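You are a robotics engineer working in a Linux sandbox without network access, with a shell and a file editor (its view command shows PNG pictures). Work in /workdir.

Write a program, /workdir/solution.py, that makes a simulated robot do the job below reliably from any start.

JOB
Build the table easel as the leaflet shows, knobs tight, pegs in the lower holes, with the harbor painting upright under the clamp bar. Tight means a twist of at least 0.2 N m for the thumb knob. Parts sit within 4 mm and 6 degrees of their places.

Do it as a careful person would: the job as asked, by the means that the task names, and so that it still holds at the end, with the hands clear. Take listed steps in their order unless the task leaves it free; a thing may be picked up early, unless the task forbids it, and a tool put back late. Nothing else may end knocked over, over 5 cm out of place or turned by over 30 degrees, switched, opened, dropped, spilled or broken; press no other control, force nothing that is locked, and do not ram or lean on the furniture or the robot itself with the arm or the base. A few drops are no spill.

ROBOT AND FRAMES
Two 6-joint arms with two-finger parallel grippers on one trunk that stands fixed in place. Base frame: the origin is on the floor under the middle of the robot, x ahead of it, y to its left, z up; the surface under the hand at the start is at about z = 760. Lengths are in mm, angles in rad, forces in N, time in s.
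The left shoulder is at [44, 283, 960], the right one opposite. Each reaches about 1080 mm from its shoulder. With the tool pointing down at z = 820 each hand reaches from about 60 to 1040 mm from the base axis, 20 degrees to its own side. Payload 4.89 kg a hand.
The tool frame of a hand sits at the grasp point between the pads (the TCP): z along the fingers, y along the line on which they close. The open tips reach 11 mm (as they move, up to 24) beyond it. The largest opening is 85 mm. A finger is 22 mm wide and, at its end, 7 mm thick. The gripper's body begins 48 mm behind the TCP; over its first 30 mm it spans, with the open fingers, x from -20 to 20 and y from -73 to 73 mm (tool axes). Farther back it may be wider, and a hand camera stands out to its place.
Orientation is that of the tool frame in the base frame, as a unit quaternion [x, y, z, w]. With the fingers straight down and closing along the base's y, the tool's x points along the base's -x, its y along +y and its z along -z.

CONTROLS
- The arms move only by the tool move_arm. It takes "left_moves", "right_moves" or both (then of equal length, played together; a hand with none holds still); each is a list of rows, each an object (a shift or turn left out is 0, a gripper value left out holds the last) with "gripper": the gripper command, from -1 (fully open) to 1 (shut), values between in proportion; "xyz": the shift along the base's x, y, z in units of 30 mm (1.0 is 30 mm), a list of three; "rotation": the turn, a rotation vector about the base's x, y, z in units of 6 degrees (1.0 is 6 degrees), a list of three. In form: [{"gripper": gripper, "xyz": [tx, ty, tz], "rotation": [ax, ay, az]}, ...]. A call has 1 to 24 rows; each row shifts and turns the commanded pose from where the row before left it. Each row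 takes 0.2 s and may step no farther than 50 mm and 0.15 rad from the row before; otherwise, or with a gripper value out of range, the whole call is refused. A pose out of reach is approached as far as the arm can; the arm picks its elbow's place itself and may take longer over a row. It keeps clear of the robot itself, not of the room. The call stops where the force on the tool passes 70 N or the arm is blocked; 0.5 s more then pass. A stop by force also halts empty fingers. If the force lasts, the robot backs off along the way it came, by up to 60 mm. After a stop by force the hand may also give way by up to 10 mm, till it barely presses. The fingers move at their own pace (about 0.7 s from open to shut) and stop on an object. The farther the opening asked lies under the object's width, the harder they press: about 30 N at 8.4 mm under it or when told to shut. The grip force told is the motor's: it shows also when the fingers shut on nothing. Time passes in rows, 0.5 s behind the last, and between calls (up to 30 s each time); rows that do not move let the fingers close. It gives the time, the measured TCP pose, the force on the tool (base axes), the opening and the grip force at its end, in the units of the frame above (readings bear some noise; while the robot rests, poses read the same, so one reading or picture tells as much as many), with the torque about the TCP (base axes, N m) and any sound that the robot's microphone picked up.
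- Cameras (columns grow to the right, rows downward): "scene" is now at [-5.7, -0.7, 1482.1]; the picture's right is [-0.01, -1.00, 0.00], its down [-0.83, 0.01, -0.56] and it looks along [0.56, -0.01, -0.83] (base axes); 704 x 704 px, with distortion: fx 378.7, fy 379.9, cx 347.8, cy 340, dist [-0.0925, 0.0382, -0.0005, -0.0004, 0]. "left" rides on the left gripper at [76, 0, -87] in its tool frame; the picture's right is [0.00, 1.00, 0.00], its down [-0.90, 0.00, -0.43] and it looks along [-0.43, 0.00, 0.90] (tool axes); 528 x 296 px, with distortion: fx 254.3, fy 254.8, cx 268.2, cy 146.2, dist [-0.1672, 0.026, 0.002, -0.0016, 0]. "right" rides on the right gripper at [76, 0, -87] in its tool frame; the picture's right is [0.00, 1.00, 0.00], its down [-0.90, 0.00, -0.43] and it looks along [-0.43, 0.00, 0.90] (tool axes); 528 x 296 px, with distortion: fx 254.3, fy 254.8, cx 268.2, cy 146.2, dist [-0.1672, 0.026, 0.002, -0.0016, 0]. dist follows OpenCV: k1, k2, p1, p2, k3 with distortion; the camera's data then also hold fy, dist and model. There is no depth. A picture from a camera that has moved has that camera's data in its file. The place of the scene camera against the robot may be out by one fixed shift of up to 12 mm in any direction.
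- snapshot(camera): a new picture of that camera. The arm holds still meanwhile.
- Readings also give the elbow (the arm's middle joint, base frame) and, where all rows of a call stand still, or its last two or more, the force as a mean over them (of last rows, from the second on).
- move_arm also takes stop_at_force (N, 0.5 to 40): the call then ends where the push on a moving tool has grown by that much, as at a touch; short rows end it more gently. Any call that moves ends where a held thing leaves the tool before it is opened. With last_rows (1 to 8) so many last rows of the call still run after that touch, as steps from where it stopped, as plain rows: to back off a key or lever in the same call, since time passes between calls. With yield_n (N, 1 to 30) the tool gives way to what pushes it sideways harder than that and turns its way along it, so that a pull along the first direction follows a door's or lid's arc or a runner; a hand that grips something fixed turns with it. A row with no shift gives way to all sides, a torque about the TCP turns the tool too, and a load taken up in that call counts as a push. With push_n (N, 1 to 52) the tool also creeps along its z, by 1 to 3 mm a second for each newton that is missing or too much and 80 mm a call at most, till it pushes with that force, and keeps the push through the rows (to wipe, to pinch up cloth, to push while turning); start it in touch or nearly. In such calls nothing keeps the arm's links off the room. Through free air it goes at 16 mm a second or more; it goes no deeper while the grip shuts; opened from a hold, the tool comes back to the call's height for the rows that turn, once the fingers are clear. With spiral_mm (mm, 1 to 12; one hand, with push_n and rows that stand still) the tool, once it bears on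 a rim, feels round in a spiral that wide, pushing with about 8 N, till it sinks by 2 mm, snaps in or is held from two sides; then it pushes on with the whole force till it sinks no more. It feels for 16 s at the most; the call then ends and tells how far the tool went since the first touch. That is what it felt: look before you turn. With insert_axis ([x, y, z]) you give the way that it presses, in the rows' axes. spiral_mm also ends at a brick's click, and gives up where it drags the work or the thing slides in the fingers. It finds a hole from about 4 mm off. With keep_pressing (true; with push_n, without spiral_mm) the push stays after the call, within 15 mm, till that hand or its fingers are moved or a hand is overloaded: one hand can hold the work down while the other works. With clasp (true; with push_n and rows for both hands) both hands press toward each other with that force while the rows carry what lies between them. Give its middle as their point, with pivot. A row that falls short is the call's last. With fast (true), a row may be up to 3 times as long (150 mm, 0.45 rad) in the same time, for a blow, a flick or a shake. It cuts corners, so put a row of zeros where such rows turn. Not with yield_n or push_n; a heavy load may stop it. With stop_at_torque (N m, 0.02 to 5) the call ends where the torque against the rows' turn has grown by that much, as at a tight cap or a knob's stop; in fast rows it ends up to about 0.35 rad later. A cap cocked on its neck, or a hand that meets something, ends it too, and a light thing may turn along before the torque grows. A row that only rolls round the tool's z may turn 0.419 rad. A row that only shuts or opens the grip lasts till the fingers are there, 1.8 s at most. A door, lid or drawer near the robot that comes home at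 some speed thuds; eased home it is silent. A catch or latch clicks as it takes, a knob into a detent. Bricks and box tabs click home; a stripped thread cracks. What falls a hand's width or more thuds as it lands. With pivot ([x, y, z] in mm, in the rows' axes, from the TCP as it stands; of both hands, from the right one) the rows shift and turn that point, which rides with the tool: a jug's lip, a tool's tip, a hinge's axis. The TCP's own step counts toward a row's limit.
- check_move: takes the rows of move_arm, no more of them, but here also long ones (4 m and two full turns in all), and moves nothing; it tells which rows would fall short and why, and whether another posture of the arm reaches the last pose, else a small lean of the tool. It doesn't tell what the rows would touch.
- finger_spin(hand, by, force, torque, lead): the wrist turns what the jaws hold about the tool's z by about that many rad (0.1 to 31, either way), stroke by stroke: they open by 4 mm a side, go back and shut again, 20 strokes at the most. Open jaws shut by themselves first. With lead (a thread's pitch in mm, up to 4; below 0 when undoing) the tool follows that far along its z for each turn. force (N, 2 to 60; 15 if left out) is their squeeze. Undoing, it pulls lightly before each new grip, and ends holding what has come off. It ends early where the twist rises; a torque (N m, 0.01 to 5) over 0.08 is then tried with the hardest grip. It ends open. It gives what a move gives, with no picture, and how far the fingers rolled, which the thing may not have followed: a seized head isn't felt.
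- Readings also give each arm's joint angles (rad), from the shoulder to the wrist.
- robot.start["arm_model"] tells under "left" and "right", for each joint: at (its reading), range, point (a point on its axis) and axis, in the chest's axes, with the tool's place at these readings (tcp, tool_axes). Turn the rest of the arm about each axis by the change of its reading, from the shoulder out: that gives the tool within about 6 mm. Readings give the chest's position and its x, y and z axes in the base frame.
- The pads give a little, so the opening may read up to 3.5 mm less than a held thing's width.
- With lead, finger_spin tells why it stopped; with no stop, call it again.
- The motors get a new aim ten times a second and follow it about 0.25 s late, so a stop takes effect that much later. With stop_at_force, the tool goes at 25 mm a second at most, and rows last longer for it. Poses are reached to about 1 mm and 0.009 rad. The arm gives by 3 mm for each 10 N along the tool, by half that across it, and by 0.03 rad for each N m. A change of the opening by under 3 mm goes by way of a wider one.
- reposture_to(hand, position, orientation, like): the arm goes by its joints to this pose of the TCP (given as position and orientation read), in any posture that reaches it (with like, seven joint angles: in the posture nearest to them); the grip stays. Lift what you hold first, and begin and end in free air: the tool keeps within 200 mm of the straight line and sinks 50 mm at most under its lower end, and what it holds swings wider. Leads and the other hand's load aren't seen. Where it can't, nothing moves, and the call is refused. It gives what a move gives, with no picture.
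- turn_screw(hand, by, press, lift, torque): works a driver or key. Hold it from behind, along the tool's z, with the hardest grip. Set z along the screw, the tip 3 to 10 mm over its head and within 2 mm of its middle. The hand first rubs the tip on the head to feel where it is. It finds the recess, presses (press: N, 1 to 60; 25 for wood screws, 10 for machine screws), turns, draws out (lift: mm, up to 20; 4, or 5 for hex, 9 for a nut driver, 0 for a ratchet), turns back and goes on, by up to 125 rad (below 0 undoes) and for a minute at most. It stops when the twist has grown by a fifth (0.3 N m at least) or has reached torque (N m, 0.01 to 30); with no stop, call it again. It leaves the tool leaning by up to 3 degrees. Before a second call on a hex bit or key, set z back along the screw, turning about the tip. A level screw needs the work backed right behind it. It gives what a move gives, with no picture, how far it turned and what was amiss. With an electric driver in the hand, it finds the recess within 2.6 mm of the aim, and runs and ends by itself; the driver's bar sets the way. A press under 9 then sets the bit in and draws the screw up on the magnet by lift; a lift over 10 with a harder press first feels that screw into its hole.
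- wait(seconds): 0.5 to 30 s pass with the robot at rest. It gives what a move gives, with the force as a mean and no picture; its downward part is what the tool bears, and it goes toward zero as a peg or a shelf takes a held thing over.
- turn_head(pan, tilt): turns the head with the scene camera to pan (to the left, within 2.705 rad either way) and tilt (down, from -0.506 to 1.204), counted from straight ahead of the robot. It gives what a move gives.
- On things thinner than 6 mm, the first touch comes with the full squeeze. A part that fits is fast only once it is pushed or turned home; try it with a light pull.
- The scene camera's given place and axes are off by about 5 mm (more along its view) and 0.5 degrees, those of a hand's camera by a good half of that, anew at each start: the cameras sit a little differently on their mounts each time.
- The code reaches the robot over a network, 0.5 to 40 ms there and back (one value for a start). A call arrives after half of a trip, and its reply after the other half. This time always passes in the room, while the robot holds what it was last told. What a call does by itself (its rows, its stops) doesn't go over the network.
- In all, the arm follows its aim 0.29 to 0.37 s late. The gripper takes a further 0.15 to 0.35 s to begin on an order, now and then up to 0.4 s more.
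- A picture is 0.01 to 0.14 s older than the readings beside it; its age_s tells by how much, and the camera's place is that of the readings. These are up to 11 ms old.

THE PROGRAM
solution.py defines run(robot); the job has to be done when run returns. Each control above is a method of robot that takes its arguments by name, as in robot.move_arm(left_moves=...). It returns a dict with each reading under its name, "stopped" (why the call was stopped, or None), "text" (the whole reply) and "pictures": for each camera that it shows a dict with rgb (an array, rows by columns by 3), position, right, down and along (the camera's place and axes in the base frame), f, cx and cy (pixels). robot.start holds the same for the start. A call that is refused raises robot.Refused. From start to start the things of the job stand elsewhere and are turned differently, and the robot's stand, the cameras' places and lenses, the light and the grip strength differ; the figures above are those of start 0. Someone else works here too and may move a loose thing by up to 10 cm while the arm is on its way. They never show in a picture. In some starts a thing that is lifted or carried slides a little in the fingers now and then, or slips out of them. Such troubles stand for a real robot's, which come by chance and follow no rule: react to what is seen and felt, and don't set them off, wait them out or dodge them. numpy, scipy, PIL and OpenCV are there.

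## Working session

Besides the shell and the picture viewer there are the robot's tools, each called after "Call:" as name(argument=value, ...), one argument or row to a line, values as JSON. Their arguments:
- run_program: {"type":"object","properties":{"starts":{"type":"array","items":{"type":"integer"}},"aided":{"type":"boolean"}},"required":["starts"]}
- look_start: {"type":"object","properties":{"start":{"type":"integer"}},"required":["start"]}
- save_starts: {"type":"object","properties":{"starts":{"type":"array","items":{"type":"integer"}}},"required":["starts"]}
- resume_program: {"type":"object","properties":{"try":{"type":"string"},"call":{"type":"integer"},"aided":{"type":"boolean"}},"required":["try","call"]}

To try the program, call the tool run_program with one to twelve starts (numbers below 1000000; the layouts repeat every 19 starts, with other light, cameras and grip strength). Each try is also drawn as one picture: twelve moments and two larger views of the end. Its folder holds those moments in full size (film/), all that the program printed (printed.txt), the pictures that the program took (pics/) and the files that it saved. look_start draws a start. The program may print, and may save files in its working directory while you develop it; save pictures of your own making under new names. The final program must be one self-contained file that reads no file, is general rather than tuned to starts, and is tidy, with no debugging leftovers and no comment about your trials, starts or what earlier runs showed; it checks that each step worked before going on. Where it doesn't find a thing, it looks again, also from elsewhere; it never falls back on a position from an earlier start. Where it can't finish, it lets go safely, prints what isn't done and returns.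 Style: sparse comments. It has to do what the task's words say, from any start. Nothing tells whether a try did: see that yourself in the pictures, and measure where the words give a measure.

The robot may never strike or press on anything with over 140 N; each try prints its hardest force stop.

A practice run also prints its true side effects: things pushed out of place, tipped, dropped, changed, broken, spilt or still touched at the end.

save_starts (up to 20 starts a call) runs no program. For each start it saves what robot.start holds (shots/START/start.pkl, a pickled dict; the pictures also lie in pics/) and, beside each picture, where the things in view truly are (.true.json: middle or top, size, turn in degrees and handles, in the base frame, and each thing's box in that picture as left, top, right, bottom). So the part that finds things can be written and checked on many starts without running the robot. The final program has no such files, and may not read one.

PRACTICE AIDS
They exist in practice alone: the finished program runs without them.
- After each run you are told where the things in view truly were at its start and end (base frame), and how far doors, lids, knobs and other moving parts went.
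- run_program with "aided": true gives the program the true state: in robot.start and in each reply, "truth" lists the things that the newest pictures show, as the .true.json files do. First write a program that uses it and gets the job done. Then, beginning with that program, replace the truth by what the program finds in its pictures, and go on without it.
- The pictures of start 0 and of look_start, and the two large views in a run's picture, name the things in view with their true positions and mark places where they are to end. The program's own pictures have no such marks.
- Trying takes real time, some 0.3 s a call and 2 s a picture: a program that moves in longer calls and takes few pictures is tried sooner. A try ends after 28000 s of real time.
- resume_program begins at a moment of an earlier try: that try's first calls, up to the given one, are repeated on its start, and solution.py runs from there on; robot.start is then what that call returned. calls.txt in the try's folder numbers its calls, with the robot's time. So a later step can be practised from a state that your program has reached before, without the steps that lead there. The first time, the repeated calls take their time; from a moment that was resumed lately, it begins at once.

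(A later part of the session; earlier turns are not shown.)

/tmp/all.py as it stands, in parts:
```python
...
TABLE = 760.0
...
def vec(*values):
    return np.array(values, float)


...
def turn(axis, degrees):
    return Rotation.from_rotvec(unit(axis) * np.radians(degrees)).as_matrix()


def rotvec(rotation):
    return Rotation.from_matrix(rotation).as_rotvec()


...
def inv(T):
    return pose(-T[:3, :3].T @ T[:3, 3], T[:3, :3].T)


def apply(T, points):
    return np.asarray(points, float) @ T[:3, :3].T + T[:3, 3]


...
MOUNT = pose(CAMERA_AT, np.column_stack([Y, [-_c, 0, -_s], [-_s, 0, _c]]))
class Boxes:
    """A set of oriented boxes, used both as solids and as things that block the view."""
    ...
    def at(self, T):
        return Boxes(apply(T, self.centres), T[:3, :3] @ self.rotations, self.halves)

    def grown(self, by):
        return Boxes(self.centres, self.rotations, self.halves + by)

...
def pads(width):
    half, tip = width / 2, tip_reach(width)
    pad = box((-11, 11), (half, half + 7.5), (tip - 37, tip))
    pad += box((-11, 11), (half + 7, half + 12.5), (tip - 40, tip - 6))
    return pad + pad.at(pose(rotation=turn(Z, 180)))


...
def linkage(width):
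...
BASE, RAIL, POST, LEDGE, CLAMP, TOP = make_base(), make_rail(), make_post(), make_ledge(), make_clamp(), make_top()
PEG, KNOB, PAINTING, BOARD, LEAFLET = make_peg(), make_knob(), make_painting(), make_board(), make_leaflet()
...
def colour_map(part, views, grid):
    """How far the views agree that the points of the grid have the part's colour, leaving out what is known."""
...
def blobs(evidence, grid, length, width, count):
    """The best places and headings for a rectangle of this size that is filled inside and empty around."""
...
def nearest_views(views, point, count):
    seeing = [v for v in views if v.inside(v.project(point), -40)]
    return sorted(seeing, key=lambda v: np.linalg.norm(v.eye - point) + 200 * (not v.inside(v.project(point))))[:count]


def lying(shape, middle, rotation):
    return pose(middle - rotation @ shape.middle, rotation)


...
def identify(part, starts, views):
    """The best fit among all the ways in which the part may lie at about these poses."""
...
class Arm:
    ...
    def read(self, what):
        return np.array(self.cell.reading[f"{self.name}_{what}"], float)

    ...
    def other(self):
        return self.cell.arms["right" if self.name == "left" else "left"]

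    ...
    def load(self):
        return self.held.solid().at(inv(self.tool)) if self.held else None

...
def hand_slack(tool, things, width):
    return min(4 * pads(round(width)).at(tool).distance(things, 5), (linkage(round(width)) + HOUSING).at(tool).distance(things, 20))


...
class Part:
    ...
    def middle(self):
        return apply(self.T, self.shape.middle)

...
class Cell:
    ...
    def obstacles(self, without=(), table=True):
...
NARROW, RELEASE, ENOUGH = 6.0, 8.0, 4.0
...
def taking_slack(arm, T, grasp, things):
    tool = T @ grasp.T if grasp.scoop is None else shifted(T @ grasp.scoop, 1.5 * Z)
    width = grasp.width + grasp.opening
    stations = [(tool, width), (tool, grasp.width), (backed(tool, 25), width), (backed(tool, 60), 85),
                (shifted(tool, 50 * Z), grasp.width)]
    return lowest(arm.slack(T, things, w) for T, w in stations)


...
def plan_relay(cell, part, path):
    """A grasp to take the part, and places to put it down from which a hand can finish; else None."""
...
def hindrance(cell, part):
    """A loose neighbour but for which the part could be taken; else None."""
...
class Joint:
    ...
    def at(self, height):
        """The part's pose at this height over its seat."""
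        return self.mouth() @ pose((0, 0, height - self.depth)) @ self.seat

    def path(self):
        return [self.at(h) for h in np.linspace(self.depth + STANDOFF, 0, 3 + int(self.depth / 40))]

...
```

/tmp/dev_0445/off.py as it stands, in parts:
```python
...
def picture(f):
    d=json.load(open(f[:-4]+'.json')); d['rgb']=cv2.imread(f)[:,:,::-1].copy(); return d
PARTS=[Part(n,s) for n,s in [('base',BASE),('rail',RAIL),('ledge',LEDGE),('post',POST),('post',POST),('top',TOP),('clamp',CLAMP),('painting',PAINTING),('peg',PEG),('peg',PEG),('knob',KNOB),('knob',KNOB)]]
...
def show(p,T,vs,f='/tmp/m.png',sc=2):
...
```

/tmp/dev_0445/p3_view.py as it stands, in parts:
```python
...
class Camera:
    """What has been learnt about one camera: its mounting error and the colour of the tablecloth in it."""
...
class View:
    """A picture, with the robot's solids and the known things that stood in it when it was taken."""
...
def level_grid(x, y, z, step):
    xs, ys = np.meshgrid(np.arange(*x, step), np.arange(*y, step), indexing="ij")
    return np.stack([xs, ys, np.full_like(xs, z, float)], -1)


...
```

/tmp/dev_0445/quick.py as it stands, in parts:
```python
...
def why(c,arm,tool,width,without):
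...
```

```bash
cd /workdir && cat dev/p5_fit.py
```

```text
# ---------------------------------------------------------------- fitting a shape to pictures

CHANNELS = np.array([[0.3, 0.5, 0.2], [2.0, -2.0, 0.0], [0.0, -1.6, 1.6]], np.float32).T


def edge_evidence(part, T, view, reach):
    """Looks across each visible edge point for steps in colour; offsets are in pixels, outward."""
    shape, eye = part.shape, apply(inv(T), view.eye)
    sight = eye - shape.points
    distance = np.linalg.norm(sight, axis=1)
    sight /= distance[:, None]
    pixel = distance / view.K[0, 0]
    turned = np.column_stack([(sight * shape.first).sum(1), (sight * shape.second).sum(1)])
    outline = (turned[:, 0] > 0) != (turned[:, 1] > 0)
    crease = (turned * shape.widths > 4 * pixel[:, None]).all(1)
    across = np.cross(shape.tangents, sight)
    seen = np.select([shape.kinds == CORNER, shape.kinds == ROUND], [outline | crease, outline], turned[:, 0] > 0.3)
    i = np.flatnonzero(seen & (np.linalg.norm(across, axis=1) > 0.4))
    i = i[view.inside(view.project(apply(T, shape.points[i])), 5)]
    i = i[~shape.opaque.hides(eye, shape.points[i] + 0.3 * (shape.first[i] + shape.second[i]))]
    i = i[~(view.blockers + view.others(part)).hides(view.eye, apply(T, shape.points[i] + 2.5 * sight[i]))]
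    if len(i) < 3:
        return None
    points, pixel, kinds = shape.points[i], pixel[i], shape.kinds[i]
    across = across[i] / np.linalg.norm(across[i], axis=1)[:, None]
    outward = shape.second[i] + shape.first[i] * (kinds < RIM)[:, None]
    across *= np.sign((across * outward).sum(1))[:, None]
    along = shape.tangents[i] * np.minimum(shape.lengths[i] / 3, 2 * pixel)[:, None]
    uv, uv_out, uv_on = view.project(apply(T, np.stack([points, points + across * pixel[:, None], points + along])))
    offsets = np.arange(-reach - 2.5, reach + 2.6, 0.5)
    line = uv[:, None] + (uv_out - uv)[:, None] * offsets[:, None]
    profile = sum(view.sample(view.rgb, line + k * (uv_on - uv)[:, None]) for k in (-1, 0, 1)) @ CHANNELS / 3
    like = np.zeros(line.shape[:2], np.float32)
    for colour in np.unique(shape.colours[i]):
        these = shape.colours[i] == colour
        like[these] = view.sample(view.likeness(list(COLOURS)[int(colour)]), line[these])
    change = profile[:, 4:] - profile[:, :-4]
    slope = np.linalg.norm(change, axis=2) / (profile[:, :, 0].mean(1, keepdims=True) + 10)
    before, here, after = slope[:, 2:-4], slope[:, 3:-3], slope[:, 4:-2]
    at = offsets[5:-5] + 0.25 * (before - after) / np.minimum(before + after - 2 * here, -1e-6)
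    strength = ((here >= before) & (here > after)) * here ** 2 / (here ** 2 + 0.12 ** 2)
    within, beyond = 0.1 + 0.9 * like[:, :-10], like[:, 10:]
    role = np.where(kinds == CORNER, np.where(outline[i], ROUND, CORNER), kinds)[:, None]
    strength *= np.select([role == ROUND, role == RIM, role == CORNER, role == BORDER],
                          [within * (1 - 0.3 * beyond), within * np.where(change[:, 3:-3, 0] < 0, 1, 0.5),
                           0.8 * within * beyond, within * (1 - 0.8 * beyond)], 0.8)
    behind = view.others(part, shape.colour).hides(view.eye, apply(T, points + 2 * across - 150 * sight[i]))
    telling = np.where(role[:, 0] == ROUND, 1 - 0.75 * behind, role[:, 0] != CORNER)
    return points, across, pixel, np.clip(at, -reach - 1, reach + 1), strength, role[:, 0], shape.lengths[i] / pixel, telling


class Fit:
    """A part's pose as found in pictures, with how well they bear it out."""

    def __init__(self, part, start, views, spread, reaches=(8, 4, 2.5), about=None):
        """spread is the doubt in start, in mm along and degrees about the axes of a frame on the part."""
        self.T, self.proof = start, part.shape.proof
        self.support = self.weakest = self.merit = self.length = 0.0
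        prior = np.diag(1 / np.r_[spread[:3], np.radians(spread[3:])] ** 2)
        about = pose(part.shape.middle) if about is None else about
        for reach in reaches:
            found = [e for e in (edge_evidence(part, self.T, view, reach) for view in views) if e]
            if not found:
                return
            points, across, pixel, at, strength, role, lengths, telling = map(np.concatenate, zip(*found))
            pull = across @ about[:3, :3]
            levers = np.hstack([pull, np.cross(apply(inv(about), points), pull)]) / pixel[:, None]
            moved = inv(start @ about) @ self.T @ about
            moved, step = np.r_[moved[:3, 3], rotvec(moved[:3, :3])], np.zeros(6)
            trust = np.minimum(lengths / 4, 1) * np.choose(role.astype(int), [0.4, 1, 1.5, 0.7, 1.2])
            for blur in np.geomspace(reach / 1.8, max(0.7, reach / 5), 7):
                near = strength * np.exp(-0.5 * ((at - (levers @ step)[:, None]) / blur) ** 2)
                total = near.sum(1) + 1e-9
                weights = trust * total / (total + 0.2) / max(1.0, blur) ** 2
                step = np.linalg.solve(levers.T @ (levers * weights[:, None]) + prior,
                                       levers.T @ (weights * (near * at).sum(1) / total) - prior @ moved)
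            self.T = self.T @ about @ small(step) @ inv(about)
        slop = np.maximum(1.0, part.shape.slop / pixel)[:, None]
        match = (strength * np.exp(-0.5 * ((at - (levers @ step)[:, None]) / slop) ** 2)).max(1)
        lengths = lengths * telling
        self.length = lengths.sum()
        self.support = match @ lengths / max(self.length, 1e-6)
        self.merit = (match - 0.3) @ (lengths * np.where(role >= RIM, 2, 1))
        shares = across ** 4 * lengths[:, None]
        self.weakest = ((match @ shares + 10 * self.support) / (shares.sum(0) + 10)).min()

    @property
    def good(self):
        return self.length > 30 and self.support > self.proof and self.weakest > 0.7 * self.proof

    @property
    def refuted(self):
        return self.length > 60 and min(self.support, 1.7 * self.weakest) < 0.7 * self.proof


def colour_map(part, views, grid):
    """How far the views agree that the points of the grid have the part's colour, leaving out what is known."""
    total = weights = np.zeros(grid.shape[:2])
    for view in views:
        uv = view.project(grid)
        free = view.uncovered(part) * view.clear_of(view.others(part), grid[0, 0, 2] - 2)
        weight = view.sample(free, uv) * 250 ** 2 / ((grid - view.eye) ** 2).sum(-1)
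        total, weights = total + weight * view.sample(view.likeness(part.shape.filling), uv), weights + weight
    return (total / (weights + 0.05)).astype(np.float32) ** 2


def blobs(evidence, grid, length, width, count):
    """The best places and headings for a rectangle of this size that is filled inside and empty around."""
    step = grid[1, 0, 0] - grid[0, 0, 0]
    half = int(length / 2 / step) + 8
    i, j = np.mgrid[-half:half + 1, -half:half + 1] * step
    best, yaws = np.full(evidence.shape, -1.0), np.zeros(evidence.shape)
    for yaw in np.arange(0, 180, 4 if length > 60 else 20):
        c, s = np.cos(np.radians(yaw)), np.sin(np.radians(yaw))
        u, v = np.abs(c * i + s * j) - length / 2, np.abs(c * j - s * i) - width / 2
        zones = (u < -1) & (v < -1), (u < 0) & (v > 2) & (v < 9), (v < 0) & (u > 1) & (u < 10)
        kernel = sum(share * zone / zone.sum() for share, zone in zip((1, -0.5, -0.5), zones))
        score = cv2.filter2D(evidence, -1, kernel.astype(np.float32), borderType=cv2.BORDER_CONSTANT)
        yaws[score > best] = yaw
        best = np.maximum(best, score)
    found = []
    for _ in range(count):
        at = np.unravel_index(best.argmax(), best.shape)
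        if best[at] < max([0.15] + [0.6 * score for score, _, _ in found]):
            break
        found.append((best[at], grid[at], yaws[at]))
        best[np.linalg.norm(grid - grid[at], axis=-1) < max(20, width)] = -1
    return found


def nearest_views(views, point, count):
    seeing = [v for v in views if v.inside(v.project(point), -40)]
    return sorted(seeing, key=lambda v: np.linalg.norm(v.eye - point) + 200 * (not v.inside(v.project(point))))[:count]


def lying(shape, middle, rotation):
    return pose(middle - rotation @ shape.middle, rotation)


def upside_down(T, views):
    """Whether the painting's sea, the bluest band of the picture, is seen where this pose has its sky."""
    band, blueness, count = level_grid((-60, 60), (16, 32), 4, 3.0), 0.0, 100.0
    for view in nearest_views([v for v in views if angle_between(v.eye - T[:3, 3], T[:3, 2]) < 70], T[:3, 3], 4):
        red, blue, _ = view.tones()
        spots = [view.project(apply(frame, band)) for frame in (T, T @ HALF_TURN)]
        seen = view.sample(view.unblocked(), spots[0]) * view.sample(view.unblocked(), spots[1])
        blueness += (seen * (view.sample(blue - red, spots[0]) - view.sample(blue - red, spots[1]))).sum()
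        count += seen.sum()
    return blueness / count > 0.06


def densest(part, near, views):
    """The point near here on which the views agree as the heart of a small thing of the part's colour."""
    cloud = near + np.array(list(itertools.product(np.arange(-27, 28, 2.0), repeat=3)))
    colour, score = part.shape.colour, 0.0
    for view in views:
        blurred = cv2.GaussianBlur(view.likeness(colour) * view.uncovered(part), (0, 0),
                                   7 * view.K[0, 0] / np.linalg.norm(view.eye - near))
        score = score + view.sample(blurred, view.project(cloud).reshape(28, -1, 2)).ravel()
    return cloud[score.argmax()]


def buried(part, points, views):
    """Which of the points lie under the table or inside a known thing."""
    return (points[:, 2] < TABLE - 4 - part.shape.size / 50) | views[0].others(part).grown(-4).contains(points)


def loose_fit(part, T, views, reaches):
    fit = Fit(part, T, views, (10, 10, 10, 12, 12, 12), reaches)
    if views and buried(part, apply(fit.T, part.shape.points), views).mean() > 0.04:
        fit.support, fit.merit = 0.0, fit.merit - 0.3 * fit.length
    return fit


def identify(part, starts, views):
    """The best fit among all the ways in which the part may lie at about these poses."""
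    shape, views = part.shape, nearest_views(views, apply(starts[0], part.shape.middle), 6)
    rough = max((loose_fit(part, T, views, (10, 5, 3)) for T in starts), key=lambda fit: fit.merit)
    middles, along = [apply(rough.T, shape.middle)], rough.T[:3, :3] @ shape.attitudes[0].T @ X
    frame = turn(Z, heading(along)) @ turn(Y, (angle_between(along, Z) - 90) * (shape.size > 60))
    if shape is KNOB and views:
        middles.append(densest(part, middles[0], views))
    fits = sorted((loose_fit(part, lying(shape, middle, frame @ attitude), views, (6, 3))
                   for middle in middles for attitude in shape.attitudes), key=lambda fit: -fit.merit)
    return max((loose_fit(part, fit.T, views, (4, 2.5)) for fit in fits[:4]), key=lambda fit: fit.merit)


def search(part, views, x, y, lifts=(2, 14)):
    """The part's best fit in this stretch of the table, apart from the things that are known; else None."""
    shape = part.shape
    length, width, height = np.abs(shape.attitudes[0]) @ (shape.high - shape.low)
    grid = level_grid(x, y, TABLE + np.mean(lifts) + min(height, 24) / 2, 2.0)
    best, best_worth = None, 0.0
    for score, place, yaw in blobs(colour_map(part, views, grid), grid, length, width, 3):
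        middles = [vec(*place[:2], TABLE + lift + height / 2) for lift in lifts]
        fit = identify(part, [lying(shape, middle, turn(Z, yaw) @ shape.attitudes[0]) for middle in middles], views)
        if fit.good and fit.merit * score > best_worth:
            best, best_worth = fit, fit.merit * score
    return best


def samples(ends, count=9):
    return np.linspace(ends[..., 0, :], ends[..., 1, :], count, axis=-2)


def drawn(view, lines, thickness):
    picture = np.zeros(view.size[::-1], np.uint8)
    cv2.polylines(picture, (16 * lines[view.inside(lines, -30).all(1)]).astype(np.int32), False, 255, thickness, cv2.LINE_AA, 4)
    return picture.astype(np.float32) / 255


def new_edges(part, view):
    """The straight edges that touch the part's colour and belong to no known thing, and a map of nearness to them."""
    detector, logs = cv2.createLineSegmentDetector(quant=1.2), np.log(view.rgb + 12)
    levels = 110 * (logs.mean(2) - 3.2), 128 + 150 * (logs[..., 0] - logs[..., 2] - 0.4)
    found = [detector.detect(np.clip(level, 0, 255).astype(np.uint8))[0] for level in levels]
    edges = np.vstack([[[[0, 0, 1, 1]]]] + [lines for lines in found if lines is not None]).reshape(-1, 2, 2)
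    hidden = 1 - view.unblocked() * view.clear_of(view.others(part, LEAFLET.colour))
    known = hidden.copy()
    for thing in set(view.things) - {part}:
        shape = thing.shape
        seen = ~view.others(part).hides(view.eye, apply(thing.T, shape.points + 0.5 * (shape.first + shape.second)))
        step = shape.tangents * shape.lengths[:, None] / 2
        known += drawn(view, view.project(apply(thing.T, np.stack([shape.points - step, shape.points + step], 1)[seen])), 3)
    spots, spans = samples(edges), edges[:, 1] - edges[:, 0]
    lengths = np.linalg.norm(spans, axis=1)
    across = (spans[:, ::-1] * (2, -2) / lengths[:, None])[:, None]
    contrast = np.abs((view.sample(logs, spots + across) - view.sample(logs, spots - across)).mean(1)).max(1)
    coloured = cv2.dilate(view.likeness(part.shape.colour), np.ones((5, 5)))
    edges = edges[(lengths > 12) & (contrast > 0.07) & (view.sample(np.minimum(known, 1), spots).mean(1) < 0.7)
                  & (view.sample(coloured, spots).mean(1) > 0.6)]
    nearness = np.minimum(2.2 * cv2.GaussianBlur(drawn(view, edges, 1), (0, 0), 1.3), 1)
    return edges, nearness - 0.4 * (1 - coloured) * view.unblocked() * view.clear_of(view.others(part))


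def edges_in_space(part, views, edges, traces, space):
    """The lines in this space on which most views agree, the best first."""
    rays = {view: view.rays(ends).reshape(-1, 2, 3) @ view.T[:3, :3].T for view, ends in zip(views, edges) if len(ends)}
    planes = {view: np.cross(ends[:, 0], ends[:, 1]) for view, ends in rays.items()}
    lines = [np.zeros((0, 2, 3))]
    for a, b in itertools.permutations(rays, 2):
        depths = (planes[b] @ (b.eye - a.eye))[:, None, None] / (np.einsum("jk,iek->jie", planes[b], rays[a]) + 1e-12)
        lines.append((a.eye + depths[..., None] * rays[a])[(depths > 100).all(2)])
    lines = np.vstack(lines)
    lines = lines[space.contains(lines[:, 0]) & space.contains(lines[:, 1])]
    lengths = np.linalg.norm(lines[:, 1] - lines[:, 0], axis=1)
    keep = (lengths > 25) & (lengths < part.shape.size + 10) & ~views[0].others(part).grown(3).contains(lines.mean(1))
    lines, lengths = lines[keep][:30000], lengths[keep][:30000]
    if len(lines):
        votes = sum(view.sample(trace, view.project(samples(lines))).mean(1) for view, trace in zip(views, traces))
        worth = (votes - 1.5) * np.sqrt(lengths)
        while worth.max() > 0:
            start, end = lines[worth.argmax()]
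            worth[np.linalg.norm(np.cross(lines - start, unit(end - start)), axis=2).max(1) < 8] = 0
            yield start, end


def poses_along(part, start, end, views, traces):
    """The likeliest poses that put an edge of the part on this line and let it rest on something."""
    shape, things = part.shape, views[0].others(part)
    corners = np.flatnonzero(shape.kinds == CORNER)
    anchors = [inv(pose(shape.points[i], axes(shape.first[i], shape.tangents[i]))) for i in corners[::2]
               if shape is PAINTING or abs(shape.tangents[i] @ shape.attitudes[0][0]) > 0.9]
    turns = np.array([pose(rotation=turn(Z, roll) @ turn(X, flip)) for roll in range(0, 360, 15) for flip in (0, 180)])
    poses = (pose((start + end) / 2, axes(np.cross(Z, end - start), end - start)) @ turns[:, None] @ anchors).reshape(-1, 4, 4)
    probes, scores, found = np.random.default_rng(0).choice(len(shape.points), 110, replace=False), 0.0, []
    points = shape.points[probes] @ poses[:, :3, :3].swapaxes(1, 2) + poses[:, None, :3, 3]
    for view, trace in zip(views, traces):
        sight = (view.eye - poses[:, None, :3, 3]) @ poses[:, :3, :3] - shape.points[probes]
        first, second = ((sight * normals[probes]).sum(2) > 0 for normals in (shape.first, shape.second))
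        seen = first | second & (shape.kinds[probes] == CORNER)
        scores = scores + ((view.sample(trace, view.project(points)) - 0.15) * seen).sum(1)
    for i in np.argsort(-scores)[:1000]:
        middle = apply(poses[i], shape.middle)
        if len(found) < 5 and all(np.linalg.norm(np.cross(middle - other, unit(end - start))) > 6 for other, _ in found):
            resting = points[i, :, 2].min() < TABLE + 20 or things.grown(5).contains(points[i]).any()
            if resting and buried(part, points[i], views).mean() < 0.05:
                found.append((middle, poses[i]))
    return [T for _, T in found]


def search_by_edges(part, views, space):
    """The best fit of a long part that may lie at any slant, and on things of its own colour; else None."""
    starts, (edges, traces) = [], zip(*(new_edges(part, view) for view in views))
    for start, end in itertools.islice(edges_in_space(part, views, edges, traces, space), 10):
        near = nearest_views(views, (start + end) / 2, 6)
        starts += poses_along(part, start, end, near, [traces[views.index(view)] for view in near]) if near else []
    fits = [loose_fit(part, T, nearest_views(views, apply(T, part.shape.middle), 6), (6, 3)) for T in starts]
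    fits = [identify(part, [fit.T], views) for fit in sorted(fits, key=lambda fit: -fit.merit)[:3]] + fits
    return max((fit for fit in fits if fit.good), key=lambda fit: fit.merit, default=None)


def find_leaflet(view):
    """The standing sheet, by its outline in the scene picture."""
    slope = turn(X, -27)
    across, up = np.linspace(-195, 195, 16), np.linspace(15, 282, 10)
    outline = [(u, v, 0, out) for u in across for v, out in ((0, -1), (297, 1))]
    outline += [(u, v, out, 0) for v in up for u, out in ((-210, -1), (210, 1))]
    inner, outer = (np.array([slope @ vec(u + k * du, 0, v + k * dv) for u, v, du, dv in outline]) for k in (-6, 6))
    places = level_grid((600, 1150), (-350, 350), TABLE + 6, 6.0).reshape(-1, 1, 3)
    light, best = np.log(cv2.GaussianBlur(view.rgb[..., 1], (0, 0), 1.0) + 4), (0.0, None)
    for yaw in range(-102, -77, 4):
        a, b = (view.project(places + points @ turn(Z, yaw).T) for points in (inner, outer))
        step = np.clip(view.sample(light, a) - view.sample(light, b), -0.3, 0.3)
        scores = (np.maximum(step, -0.5 * step) * view.sample(view.likeness("white"), a)).mean(1)
        if scores.max() > best[0]:
            best = scores.max(), pose(places[scores.argmax(), 0] - 6 * Z, turn(Z, yaw))
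    return best[1] if best[0] > 0.08 else None
```

```bash
cd /workdir && cat > /tmp/t1.py <<'E'
exec(open('/workdir/dev/quick.py').read())
import collections
for run,call,idx in (('016_start6',869,4),('016_start6',1026,9),('016_start15',1186,6)):
    c=load(run,call); p=c.parts[idx]
    print(run,p.name,p.middle.round(1),'leaf',apply(inv(c.leaflet.T),p.middle).round(),np.degrees(rotvec(p.T[:3,:3])).round())
    things=c.obstacles(without=[p])
    res=[]
    for g in p.shape.grasps:
        for a in c.arms.values():
            for S in p.shape.symmetries:
                gg=g._replace(opening=NARROW)
                T=p.T@S@g.T
                if T[2,2]<-0.3:
                    res.append((taking_slack(a,p.T@S,gg,things+a.other.parked),hand_slack(T,things,g.width+NARROW),a,T,g))
    res.sort(key=lambda r:-r[1])
    for r in res[:4]: print('  %.1f %.1f'%r[:2],r[2].name,r[4].width,r[4].cost,r[3][:3,3].round(),r[3][:3,2].round(2),why(c,r[2],r[3],r[4].width+NARROW,[p]))
    res.sort(key=lambda r:-r[0])
    for r in res[:2]: print('  >%.1f %.1f'%r[:2],r[2].name,r[4].width,r[4].cost,r[3][:3,3].round(),r[3][:3,2].round(2),why(c,r[2],r[3],r[4].width+NARROW,[p]))
    o=hindrance(c,p); print('  hindrance',o and o.name, o and bool(plan_relay(c,o,[o.T])))
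E
OMP_NUM_THREADS=1 timeout 550 python /tmp/t1.py; cd runs/016_start6; ls fit_06[3-5]*jpg
```

```text
016_start6 post [796.7 268.6 766.9] leaf [-159.  -30.    7.] [  -6.  122. -122.]
  3.6 3.6 left 22 4.166666666666667 [796. 261. 795.] [ 0.01  0.26 -0.97] margin 0.82 | self 34 | pads-fix 1.2 | link-leaf 3.6
  -100.0 3.6 right 22 4.166666666666667 [796. 261. 795.] [ 0.01  0.26 -0.97] no ik
  3.6 3.6 left 22 4.166666666666667 [796. 261. 795.] [ 0.01  0.26 -0.97] margin 0.82 | self 34 | pads-fix 1.2 | link-leaf 3.6
  -100.0 3.6 right 22 4.166666666666667 [796. 261. 795.] [ 0.01  0.26 -0.97] no ik
  >3.6 3.6 left 22 4.166666666666667 [796. 261. 795.] [ 0.01  0.26 -0.97] margin 0.82 | self 34 | pads-fix 1.2 | link-leaf 3.6
  >3.6 3.6 left 22 4.166666666666667 [796. 261. 795.] [ 0.01  0.26 -0.97] margin 0.82 | self 34 | pads-fix 1.2 | link-leaf 3.6
  hindrance None None
016_start6 peg [ 662.4 -354.   766.4] leaf [ 464. -164.    3.] [ -2.   2. 108.]
  -100.0 -22.4 left 15 1.6333333333333333 [ 698. -341.  788.] [-0.67 -0.25 -0.7 ] no ik
  -22.4 -22.4 right 15 1.6333333333333333 [ 698. -341.  788.] [-0.67 -0.25 -0.7 ] margin 0.78 | self 31 | pads-fix -5.6 | pads-top rail5 -5.4
  -100.0 -22.4 left 15 1.6333333333333333 [ 698. -341.  788.] [-0.67 -0.25 -0.7 ] no ik
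  -100.0 -22.4 right 15 1.6333333333333333 [ 698. -341.  788.] [-0.67 -0.25 -0.7 ] margin 0.10 | self 31 | pads-fix -5.6 | pads-top rail5 -5.4
  >-22.4 -22.4 right 15 1.6333333333333333 [ 698. -341.  788.] [-0.67 -0.25 -0.7 ] margin 0.78 | self 31 | pads-fix -5.6 | pads-top rail5 -5.4
  >-25.3 -25.3 right 15 1.4 [ 694. -343.  789.] [-0.58 -0.22 -0.78] margin 0.14 | self 30 | pads-fix -5.6 | pads-top rail5 -6.3
  hindrance None None
016_start15 clamp bar [891.   65.7 779. ] leaf [ -4. -50.  21.] [ 29. -34. -93.]
  -100.0 -40.3 left 14 4.55 [904.   2. 801.] [-0.77  0.09 -0.64] no ik
  -100.0 -40.3 right 14 4.55 [904.   2. 801.] [-0.77  0.09 -0.64] no ik
  -100.0 -40.3 left 14 4.55 [904.   2. 801.] [-0.77  0.09 -0.64] no ik
  -100.0 -40.3 right 14 4.55 [904.   2. 801.] [-0.77  0.09 -0.64] no ik
  >-67.7 -67.7 left 40.8 4.208333333333334 [867.   8. 799.] [ 0.64  0.17 -0.75] margin 0.76 | self 24 | pads-table 1.6 | pads-base0 -16.9 | link-base0 -0.7 | link-socket rail1 -8.1 | link-ledge2 -12.7 | link-post3 1.3 | link-knob9 -0.8 | hous-ledge2 -35.5 | hous-post3 -9.9 | hous-painting6 -24.8 | hous-peg7 -2.3 | w2-painting6 14.3
  >-67.7 -67.7 right 40.8 4.208333333333334 [867.   8. 799.] [ 0.64  0.17 -0.75] margin 0.85 | self 35 | pads-table 1.6 | pads-base0 -16.9 | link-base0 -0.7 | link-socket rail1 -8.1 | link-ledge2 -12.7 | link-post3 1.3 | link-knob9 -0.8 | hous-ledge2 -35.5 | hous-post3 -9.9 | hous-painting6 -24.8 | hous-peg7 -2.3
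  hindrance None None
fit_0635_refind_4.jpg
fit_0635_views_4.jpg
fit_0644_rival_4.jpg
fit_0644_track_4.jpg
```

```bash
cd /workdir && cat dev/t_find.py; cat dev/dry.py; ls runs/016_start15/pics | head -40 | tr '\n' ' '
```

```text
import sys; sys.path.insert(0,'/workdir/dev')
from data import *
L=[('base',BASE),('socket rail',RAIL),('ledge',LEDGE),('easel post',POST),('easel post',POST),('top rail',TOP),('clamp bar',CLAMP),('painting',PAINTING),('peg',PEG),('peg',PEG),('thumb knob',KNOB),('thumb knob',KNOB),('board',BOARD),('board',BOARD)]
for s in list(map(int,sys.argv[1:])) or STARTS:
    if s: cams,vs,sc=load_cal(s)
    else:
        cams,vs=load_run('runs/006_start0'); vs=vs[1:13]
        for c in('left','right'): w=[v for v in vs if v.cam==c]; learn_cloth(w); calibrate(w)
    tr=truth(s); out=[]
    for n,sh in L:
        p=Part(n,sh); f=search(p,vs,(400,1000),(-760,760))
        if f is None: out.append(n+' NONE'); continue
        for v in vs: v.things[p]=sh.opaque.at(f.T)
        m=apply(f.T,sh.middle); e=min(np.linalg.norm((np.array(x['centre'])-m)[:2]) for x in tr if n in x['name'])
        out.append('%s %.0f %.2f %.2f'%(n[-4:],e,f.support,f.weakest))
    print(s,' | '.join(out),flush=True)
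exec(open('/workdir/dev/off.py').read())
W=pickle.load(open('/workdir/dev/worlds.pkl','rb'))
class Fit:
    good,refuted,merit,length,support,proof=True,False,1,100,1,.4
    def __init__(s,part,start,*a,**k): s.T=start
def identify(part,*a): return Fit(part,part.T)
_log=log
def log(*a):
    if a[0] in VERBOSE: _log(*a)
VERBOSE=('plan',) if 'v' in sys.argv else ()
def checkpoint(*a): pass
def snap(c,*arms):
    c.robot.rows+=3+3*len(arms)
    return [types.SimpleNamespace(eye=(a.tool@MOUNT)[:3,3]) for a in arms]
Cell.snap=snap
_pinch=pinch
def pinch(arm,part,grasp): arm.want=grasp.width; return _pinch(arm,part,grasp)
def scoop(arm,part,grasp):
    arm.glide(part.T@grasp.scoop); arm.open_to(4); arm.slide(75*Z); arm.held,arm.held_width,arm.grip=part,4,inv(grasp.T); return True
def shut(a): a.open_to(a.want); return a.want
Arm.shut=shut
def drive(j,a): a.slide(-j.mouth()[:3,2]*j.height(),3.); return True
def upside_down(T,v): return False
def catch_thread(j,a): return True
def screw(c,j,a):
    a.other.park(); drive(j,a); a.held=None; a.open_to(40); a.slide(40*Z); return True
_slide=Arm.slide
def slide(a,shift,*x,**k):
    if np.allclose(shift,-54*Z): shift=-45*Z; print('   set down',a.held.name,a.held.middle.round())
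    return _slide(a,shift,*x,**k)
Arm.slide=slide
_tta=Arm.travel_to_any
def tta(a,goals):
    t=time.time(); r=_tta(a,goals)
    if not r or time.time()-t>8: print('   travel',a.name,r,len(goals),round(time.time()-t),traceback.extract_stack()[-2].name,traceback.extract_stack()[-3].name)
    return r
Arm.travel_to_any=tta
_ho=hand_over
def hand_over(c,g,*a):
    r=_ho(c,g,*a); print('   handover',r.held.name,r.held.middle.round()); return r
STATE=None; GO_ON=False
def world(n):
    f=Fake(n,globals()); c=Cell(f); w=W[n]
    for p,T in zip(c.parts,w): p.T=T
    c.leaflet.T=w[-1]; c.unknown=Boxes(); c.rack=c.painting.T
    B=sorted([level(T,BOARD,TABLE) for T in w[12:14]],key=lambda T:np.linalg.norm(T[:3,3]-c.painting.middle))
    for T,r in zip(B,(KNOB_BOARD_RESTS,POST_BOARD_RESTS)): c.fixtures+=(BOARD.solid+r).at(T); c.boards.append(T)
    for a in c.arms.values(): a.park()
    return c
if __name__=='__main__':
  for n in [int(x) for x in sys.argv[1:] if x.isdigit()] or W:
    c=world(n); t=time.time(); COUNT[0]=0
    try:
        for j in joints(c):
            if j.part is c.posts[0]: face_front(c)
            mount(c,j)
        review(c,joints(c))
        for a in c.arms.values(): a.park()
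        print(n,'ok rows',c.robot.rows,'calls',COUNT[0],'cpu',round(time.time()-t),flush=True)
    except Exception:
        print(n,'FAILED at',j.part.name,traceback.format_exc()[-500:],flush=True)
000_left.json 000_left.png 000_right.json 000_right.png 000_scene.json 000_scene.png 007_scene.json 007_scene.png 011_left.json 011_left.png 015_left.json 015_left.png 019_left.json 019_left.png 024_left.json 024_left.png 029_left.json 029_left.png 033_left.json 033_left.png 038_right.json 038_right.png 042_right.json 042_right.png 046_right.json 046_right.png 051_right.json 051_right.png 056_right.json 056_right.png 060_right.json 060_right.png 067_left.json 067_left.png 072_left.json 072_left.png 076_left.json 076_left.png 080_left.json 080_left.png 
```

```bash
cd /workdir && cat > dev/t_survey.py <<'E'
exec(open('/workdir/dev/off.py').read())
def survey_views(run):
    fs=sorted(glob.glob(f'/workdir/runs/{run}/pics/*.png')); fs=[f for f in fs if not os.path.basename(f).startswith('000') and 'scene' not in f][:12]
    st=pickle.load(open(sorted(glob.glob(f'/workdir/runs/{run}/state_*.pkl'))[0],'rb')); vs=[]
    cams={}
    for n in ('left','right'):
        cams[n]=Camera(); vars(cams[n]).update(st['arms'][n][0])
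    for f in fs:
        d=picture(f); n=f.split('_')[-1][:-4]
        v=View(d,cams[n],Boxes(),{}); tool=v.given@inv(MOUNT)
        v.blockers=(pads(85)+linkage(85)).at(tool).grown(1.2); L=Part('leaflet',LEAFLET,st['leaflet']); v.things={L:LEAFLET.opaque.at(L.T)}; vs.append(v)
    return st,vs
if __name__=='__main__':
    st,vs=survey_views('016_start15'); x,y=st['leaflet'][:2,3]; X_,Y_=(x-430,x+130),(y-760,y+760)
    P=PARTS
    for i in range(4):
        P[i].T=st['parts'][i][0]
        for v in vs: v.things[P[i]]=P[i].shape.opaque.at(P[i].T)
    p=P[4]; grid=level_grid(X_,Y_,TABLE+8+7,2.0); cm=colour_map(p,vs,grid)
    cv2.imwrite('/tmp/cm.png',np.clip(cm*255,0,255).astype(np.uint8)[::-1,::-1])
    for sc,pl,yaw in blobs(cm,grid,240,22,6): print(sc,pl,yaw)
    T=lying(POST,vec(579,302,767),turn(Z,-91)@POST.attitudes[0]); f=identify(p,[T],vs); print(f.support,f.merit,apply(f.T,POST.middle))
    show(p,f.T,nearest_views(vs,vec(579,302,767),4),sc=1)
    a=cv2.imread('/tmp/m.png'); b=cv2.imread('/tmp/cm.png'); cv2.imwrite('/tmp/m.png',np.vstack([a,np.pad(b,((0,0),(0,a.shape[1]-b.shape[1]),(0,0)))]))
E
OMP_NUM_THREADS=1 timeout 550 python dev/t_survey.py; sed -n 95,209p dev/p3_view.py | head -75
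```

```text
0.5360583662986755 [572.63 196.92 775.  ] 84.0
0.5194130539894104 [802.63 804.92 775.  ] 0.0
0.47496581077575684 [824.63 804.92 775.  ] 0.0
0.47385677695274353 [ 630.63 -169.08  775.  ] 92.0
0.47067081928253174 [ 632.63 -227.08  775.  ] 92.0
0.46657148003578186 [ 630.63 -191.08  775.  ] 92.0
0.6031966618398048 177.04905895540034 [577.84 302.77 765.46]
            logs = np.log(cv2.GaussianBlur(self.rgb, (0, 0), 0.7) + 4)
            red, green, blue = logs.transpose(2, 0, 1)
            light = cv2.dilate(cv2.medianBlur(self.rgb[..., 1].astype(np.uint8), 9), np.ones((41, 41)))
            level = np.log(cv2.blur(np.minimum(light, np.percentile(light, 70)).astype(np.float32), (41, 41)) + 4)
            self.maps["tones"] = red - green, blue - green, green - level
        return self.maps["tones"]

    def likeness(self, colour):
        key = (colour, *self.camera.cloth)
        if key not in self.maps:
            red, blue, light = self.tones()
            self.maps[key] = COLOURS[colour](red - self.camera.cloth[0], blue - self.camera.cloth[1],
                                             light).astype(np.float32)
        return self.maps[key]


def ramp(value, low, high):
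    return np.clip((value - low) / (high - low), 0, 1)


COLOURS = {
    "wood": lambda r, b, v: (ramp(r + 0.37 * b, 0.03, 0.07) * ramp(r + 0.37 * b, 0.22, 0.17) * ramp(b, -0.03, -0.10)
                             * ramp(b - 0.25 * v, -0.48, -0.36) * ramp(v, -2.0, -1.6)),
    "walnut": lambda r, b, v: (ramp(r + 0.37 * b, 0.11, 0.15) * ramp(r + 0.37 * b, 0.40, 0.30) * ramp(r, 0.03, 0.10)
                               * ramp(v - 0.8 * b, -0.05, -0.3)),
    "card": lambda r, b, v: ramp(np.hypot(r, 0.6 * (b - 0.03)), 0.16, 0.1) * ramp(v, -1.1, -0.7),
    "black": lambda r, b, v: ramp(r, 0.14, 0.06) * ramp(r, -0.2, -0.13) * ramp(b, -0.06, 0.03) * ramp(v, -0.45, -0.75),
    "dark": lambda r, b, v: ramp(r, 0.34, 0.26) * ramp(r, -0.2, -0.13) * ramp(v - 2 * np.minimum(b - 0.05, 0), -0.45, -0.75),
    "grey": lambda r, b, v: ramp(np.hypot(r + 0.06, b - 0.13), 0.1, 0.05) * ramp(v, -1.1, -0.8),
    "white": lambda r, b, v: ramp(np.hypot(r, b - 0.06), 0.16, 0.1) * ramp(v, -0.5, -0.25),
    "paint": lambda r, b, v: np.maximum(ramp(r, -0.1, -0.18) * ramp(v, -0.9, -0.6), ramp(b, 0.17, 0.24)),
    "print": lambda r, b, v: ramp(r, 0.35, 0.5),
    "any": lambda r, b, v: np.ones_like(r),
}


def level_grid(x, y, z, step):
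    xs, ys = np.meshgrid(np.arange(*x, step), np.arange(*y, step), indexing="ij")
    return np.stack([xs, ys, np.full_like(xs, z, float)], -1)


def learn_cloth(views):
    """Takes the white between the tablecloth's red letters as the camera's colour reference."""
    samples = []
    for view in views:
        red, blue, light = view.tones()
        letters = view.likeness("print") * view.unblocked()
        between = (cv2.blur(letters, (25, 25)) > 0.08) & (cv2.dilate(letters, np.ones((5, 5))) < 0.05) & (light > -0.08)
        samples.append(np.column_stack([red[between], blue[between]]))
    samples = np.vstack(samples)
    if len(samples) > 300:
        views[0].camera.cloth = vec(np.percentile(samples[:, 0], 35), np.percentile(samples[:, 1], 60))


def cloth_marks(view):
    cloth = (cv2.blur(view.likeness("white"), (21, 21)) > 0.3) & (cv2.blur(view.likeness("print"), (61, 61)) > 0.01)
    corners = cv2.goodFeaturesToTrack(view.rgb[..., 1], 70, 0.05, 13, mask=cloth.astype(np.uint8), blockSize=9)
    marks = view.on_level(view.rays(corners), TABLE) if corners is not None else np.zeros((0, 3))
    return marks[np.linalg.norm(marks - view.eye, axis=1) < 430]


def peak(scores):
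    """Where a table of correlations has a clear top, counted from its middle; else None."""
    a, b = np.unravel_index(scores.argmax(), scores.shape)
    if scores[a, b] < 0.85 or not (0 < a < len(scores) - 1 and 0 < b < len(scores) - 1):
        return None
    q = scores[a - 1:a + 2, b - 1:b + 2].astype(float)
    mixed = (q[2, 2] + q[0, 0] - q[0, 2] - q[2, 0]) / 4
    curvature = np.array([[q[2, 1] + q[0, 1] - 2 * q[1, 1], mixed], [mixed, q[1, 2] + q[1, 0] - 2 * q[1, 1]]])
    if np.linalg.eigvalsh(curvature)[1] > -0.012:
        return None
    return vec(a, b) - len(scores) // 2 - np.linalg.solve(curvature, vec(q[2, 1] - q[0, 1], q[1, 2] - q[1, 0]) / 2)


def shared_marks(first, second, marks, search):
```

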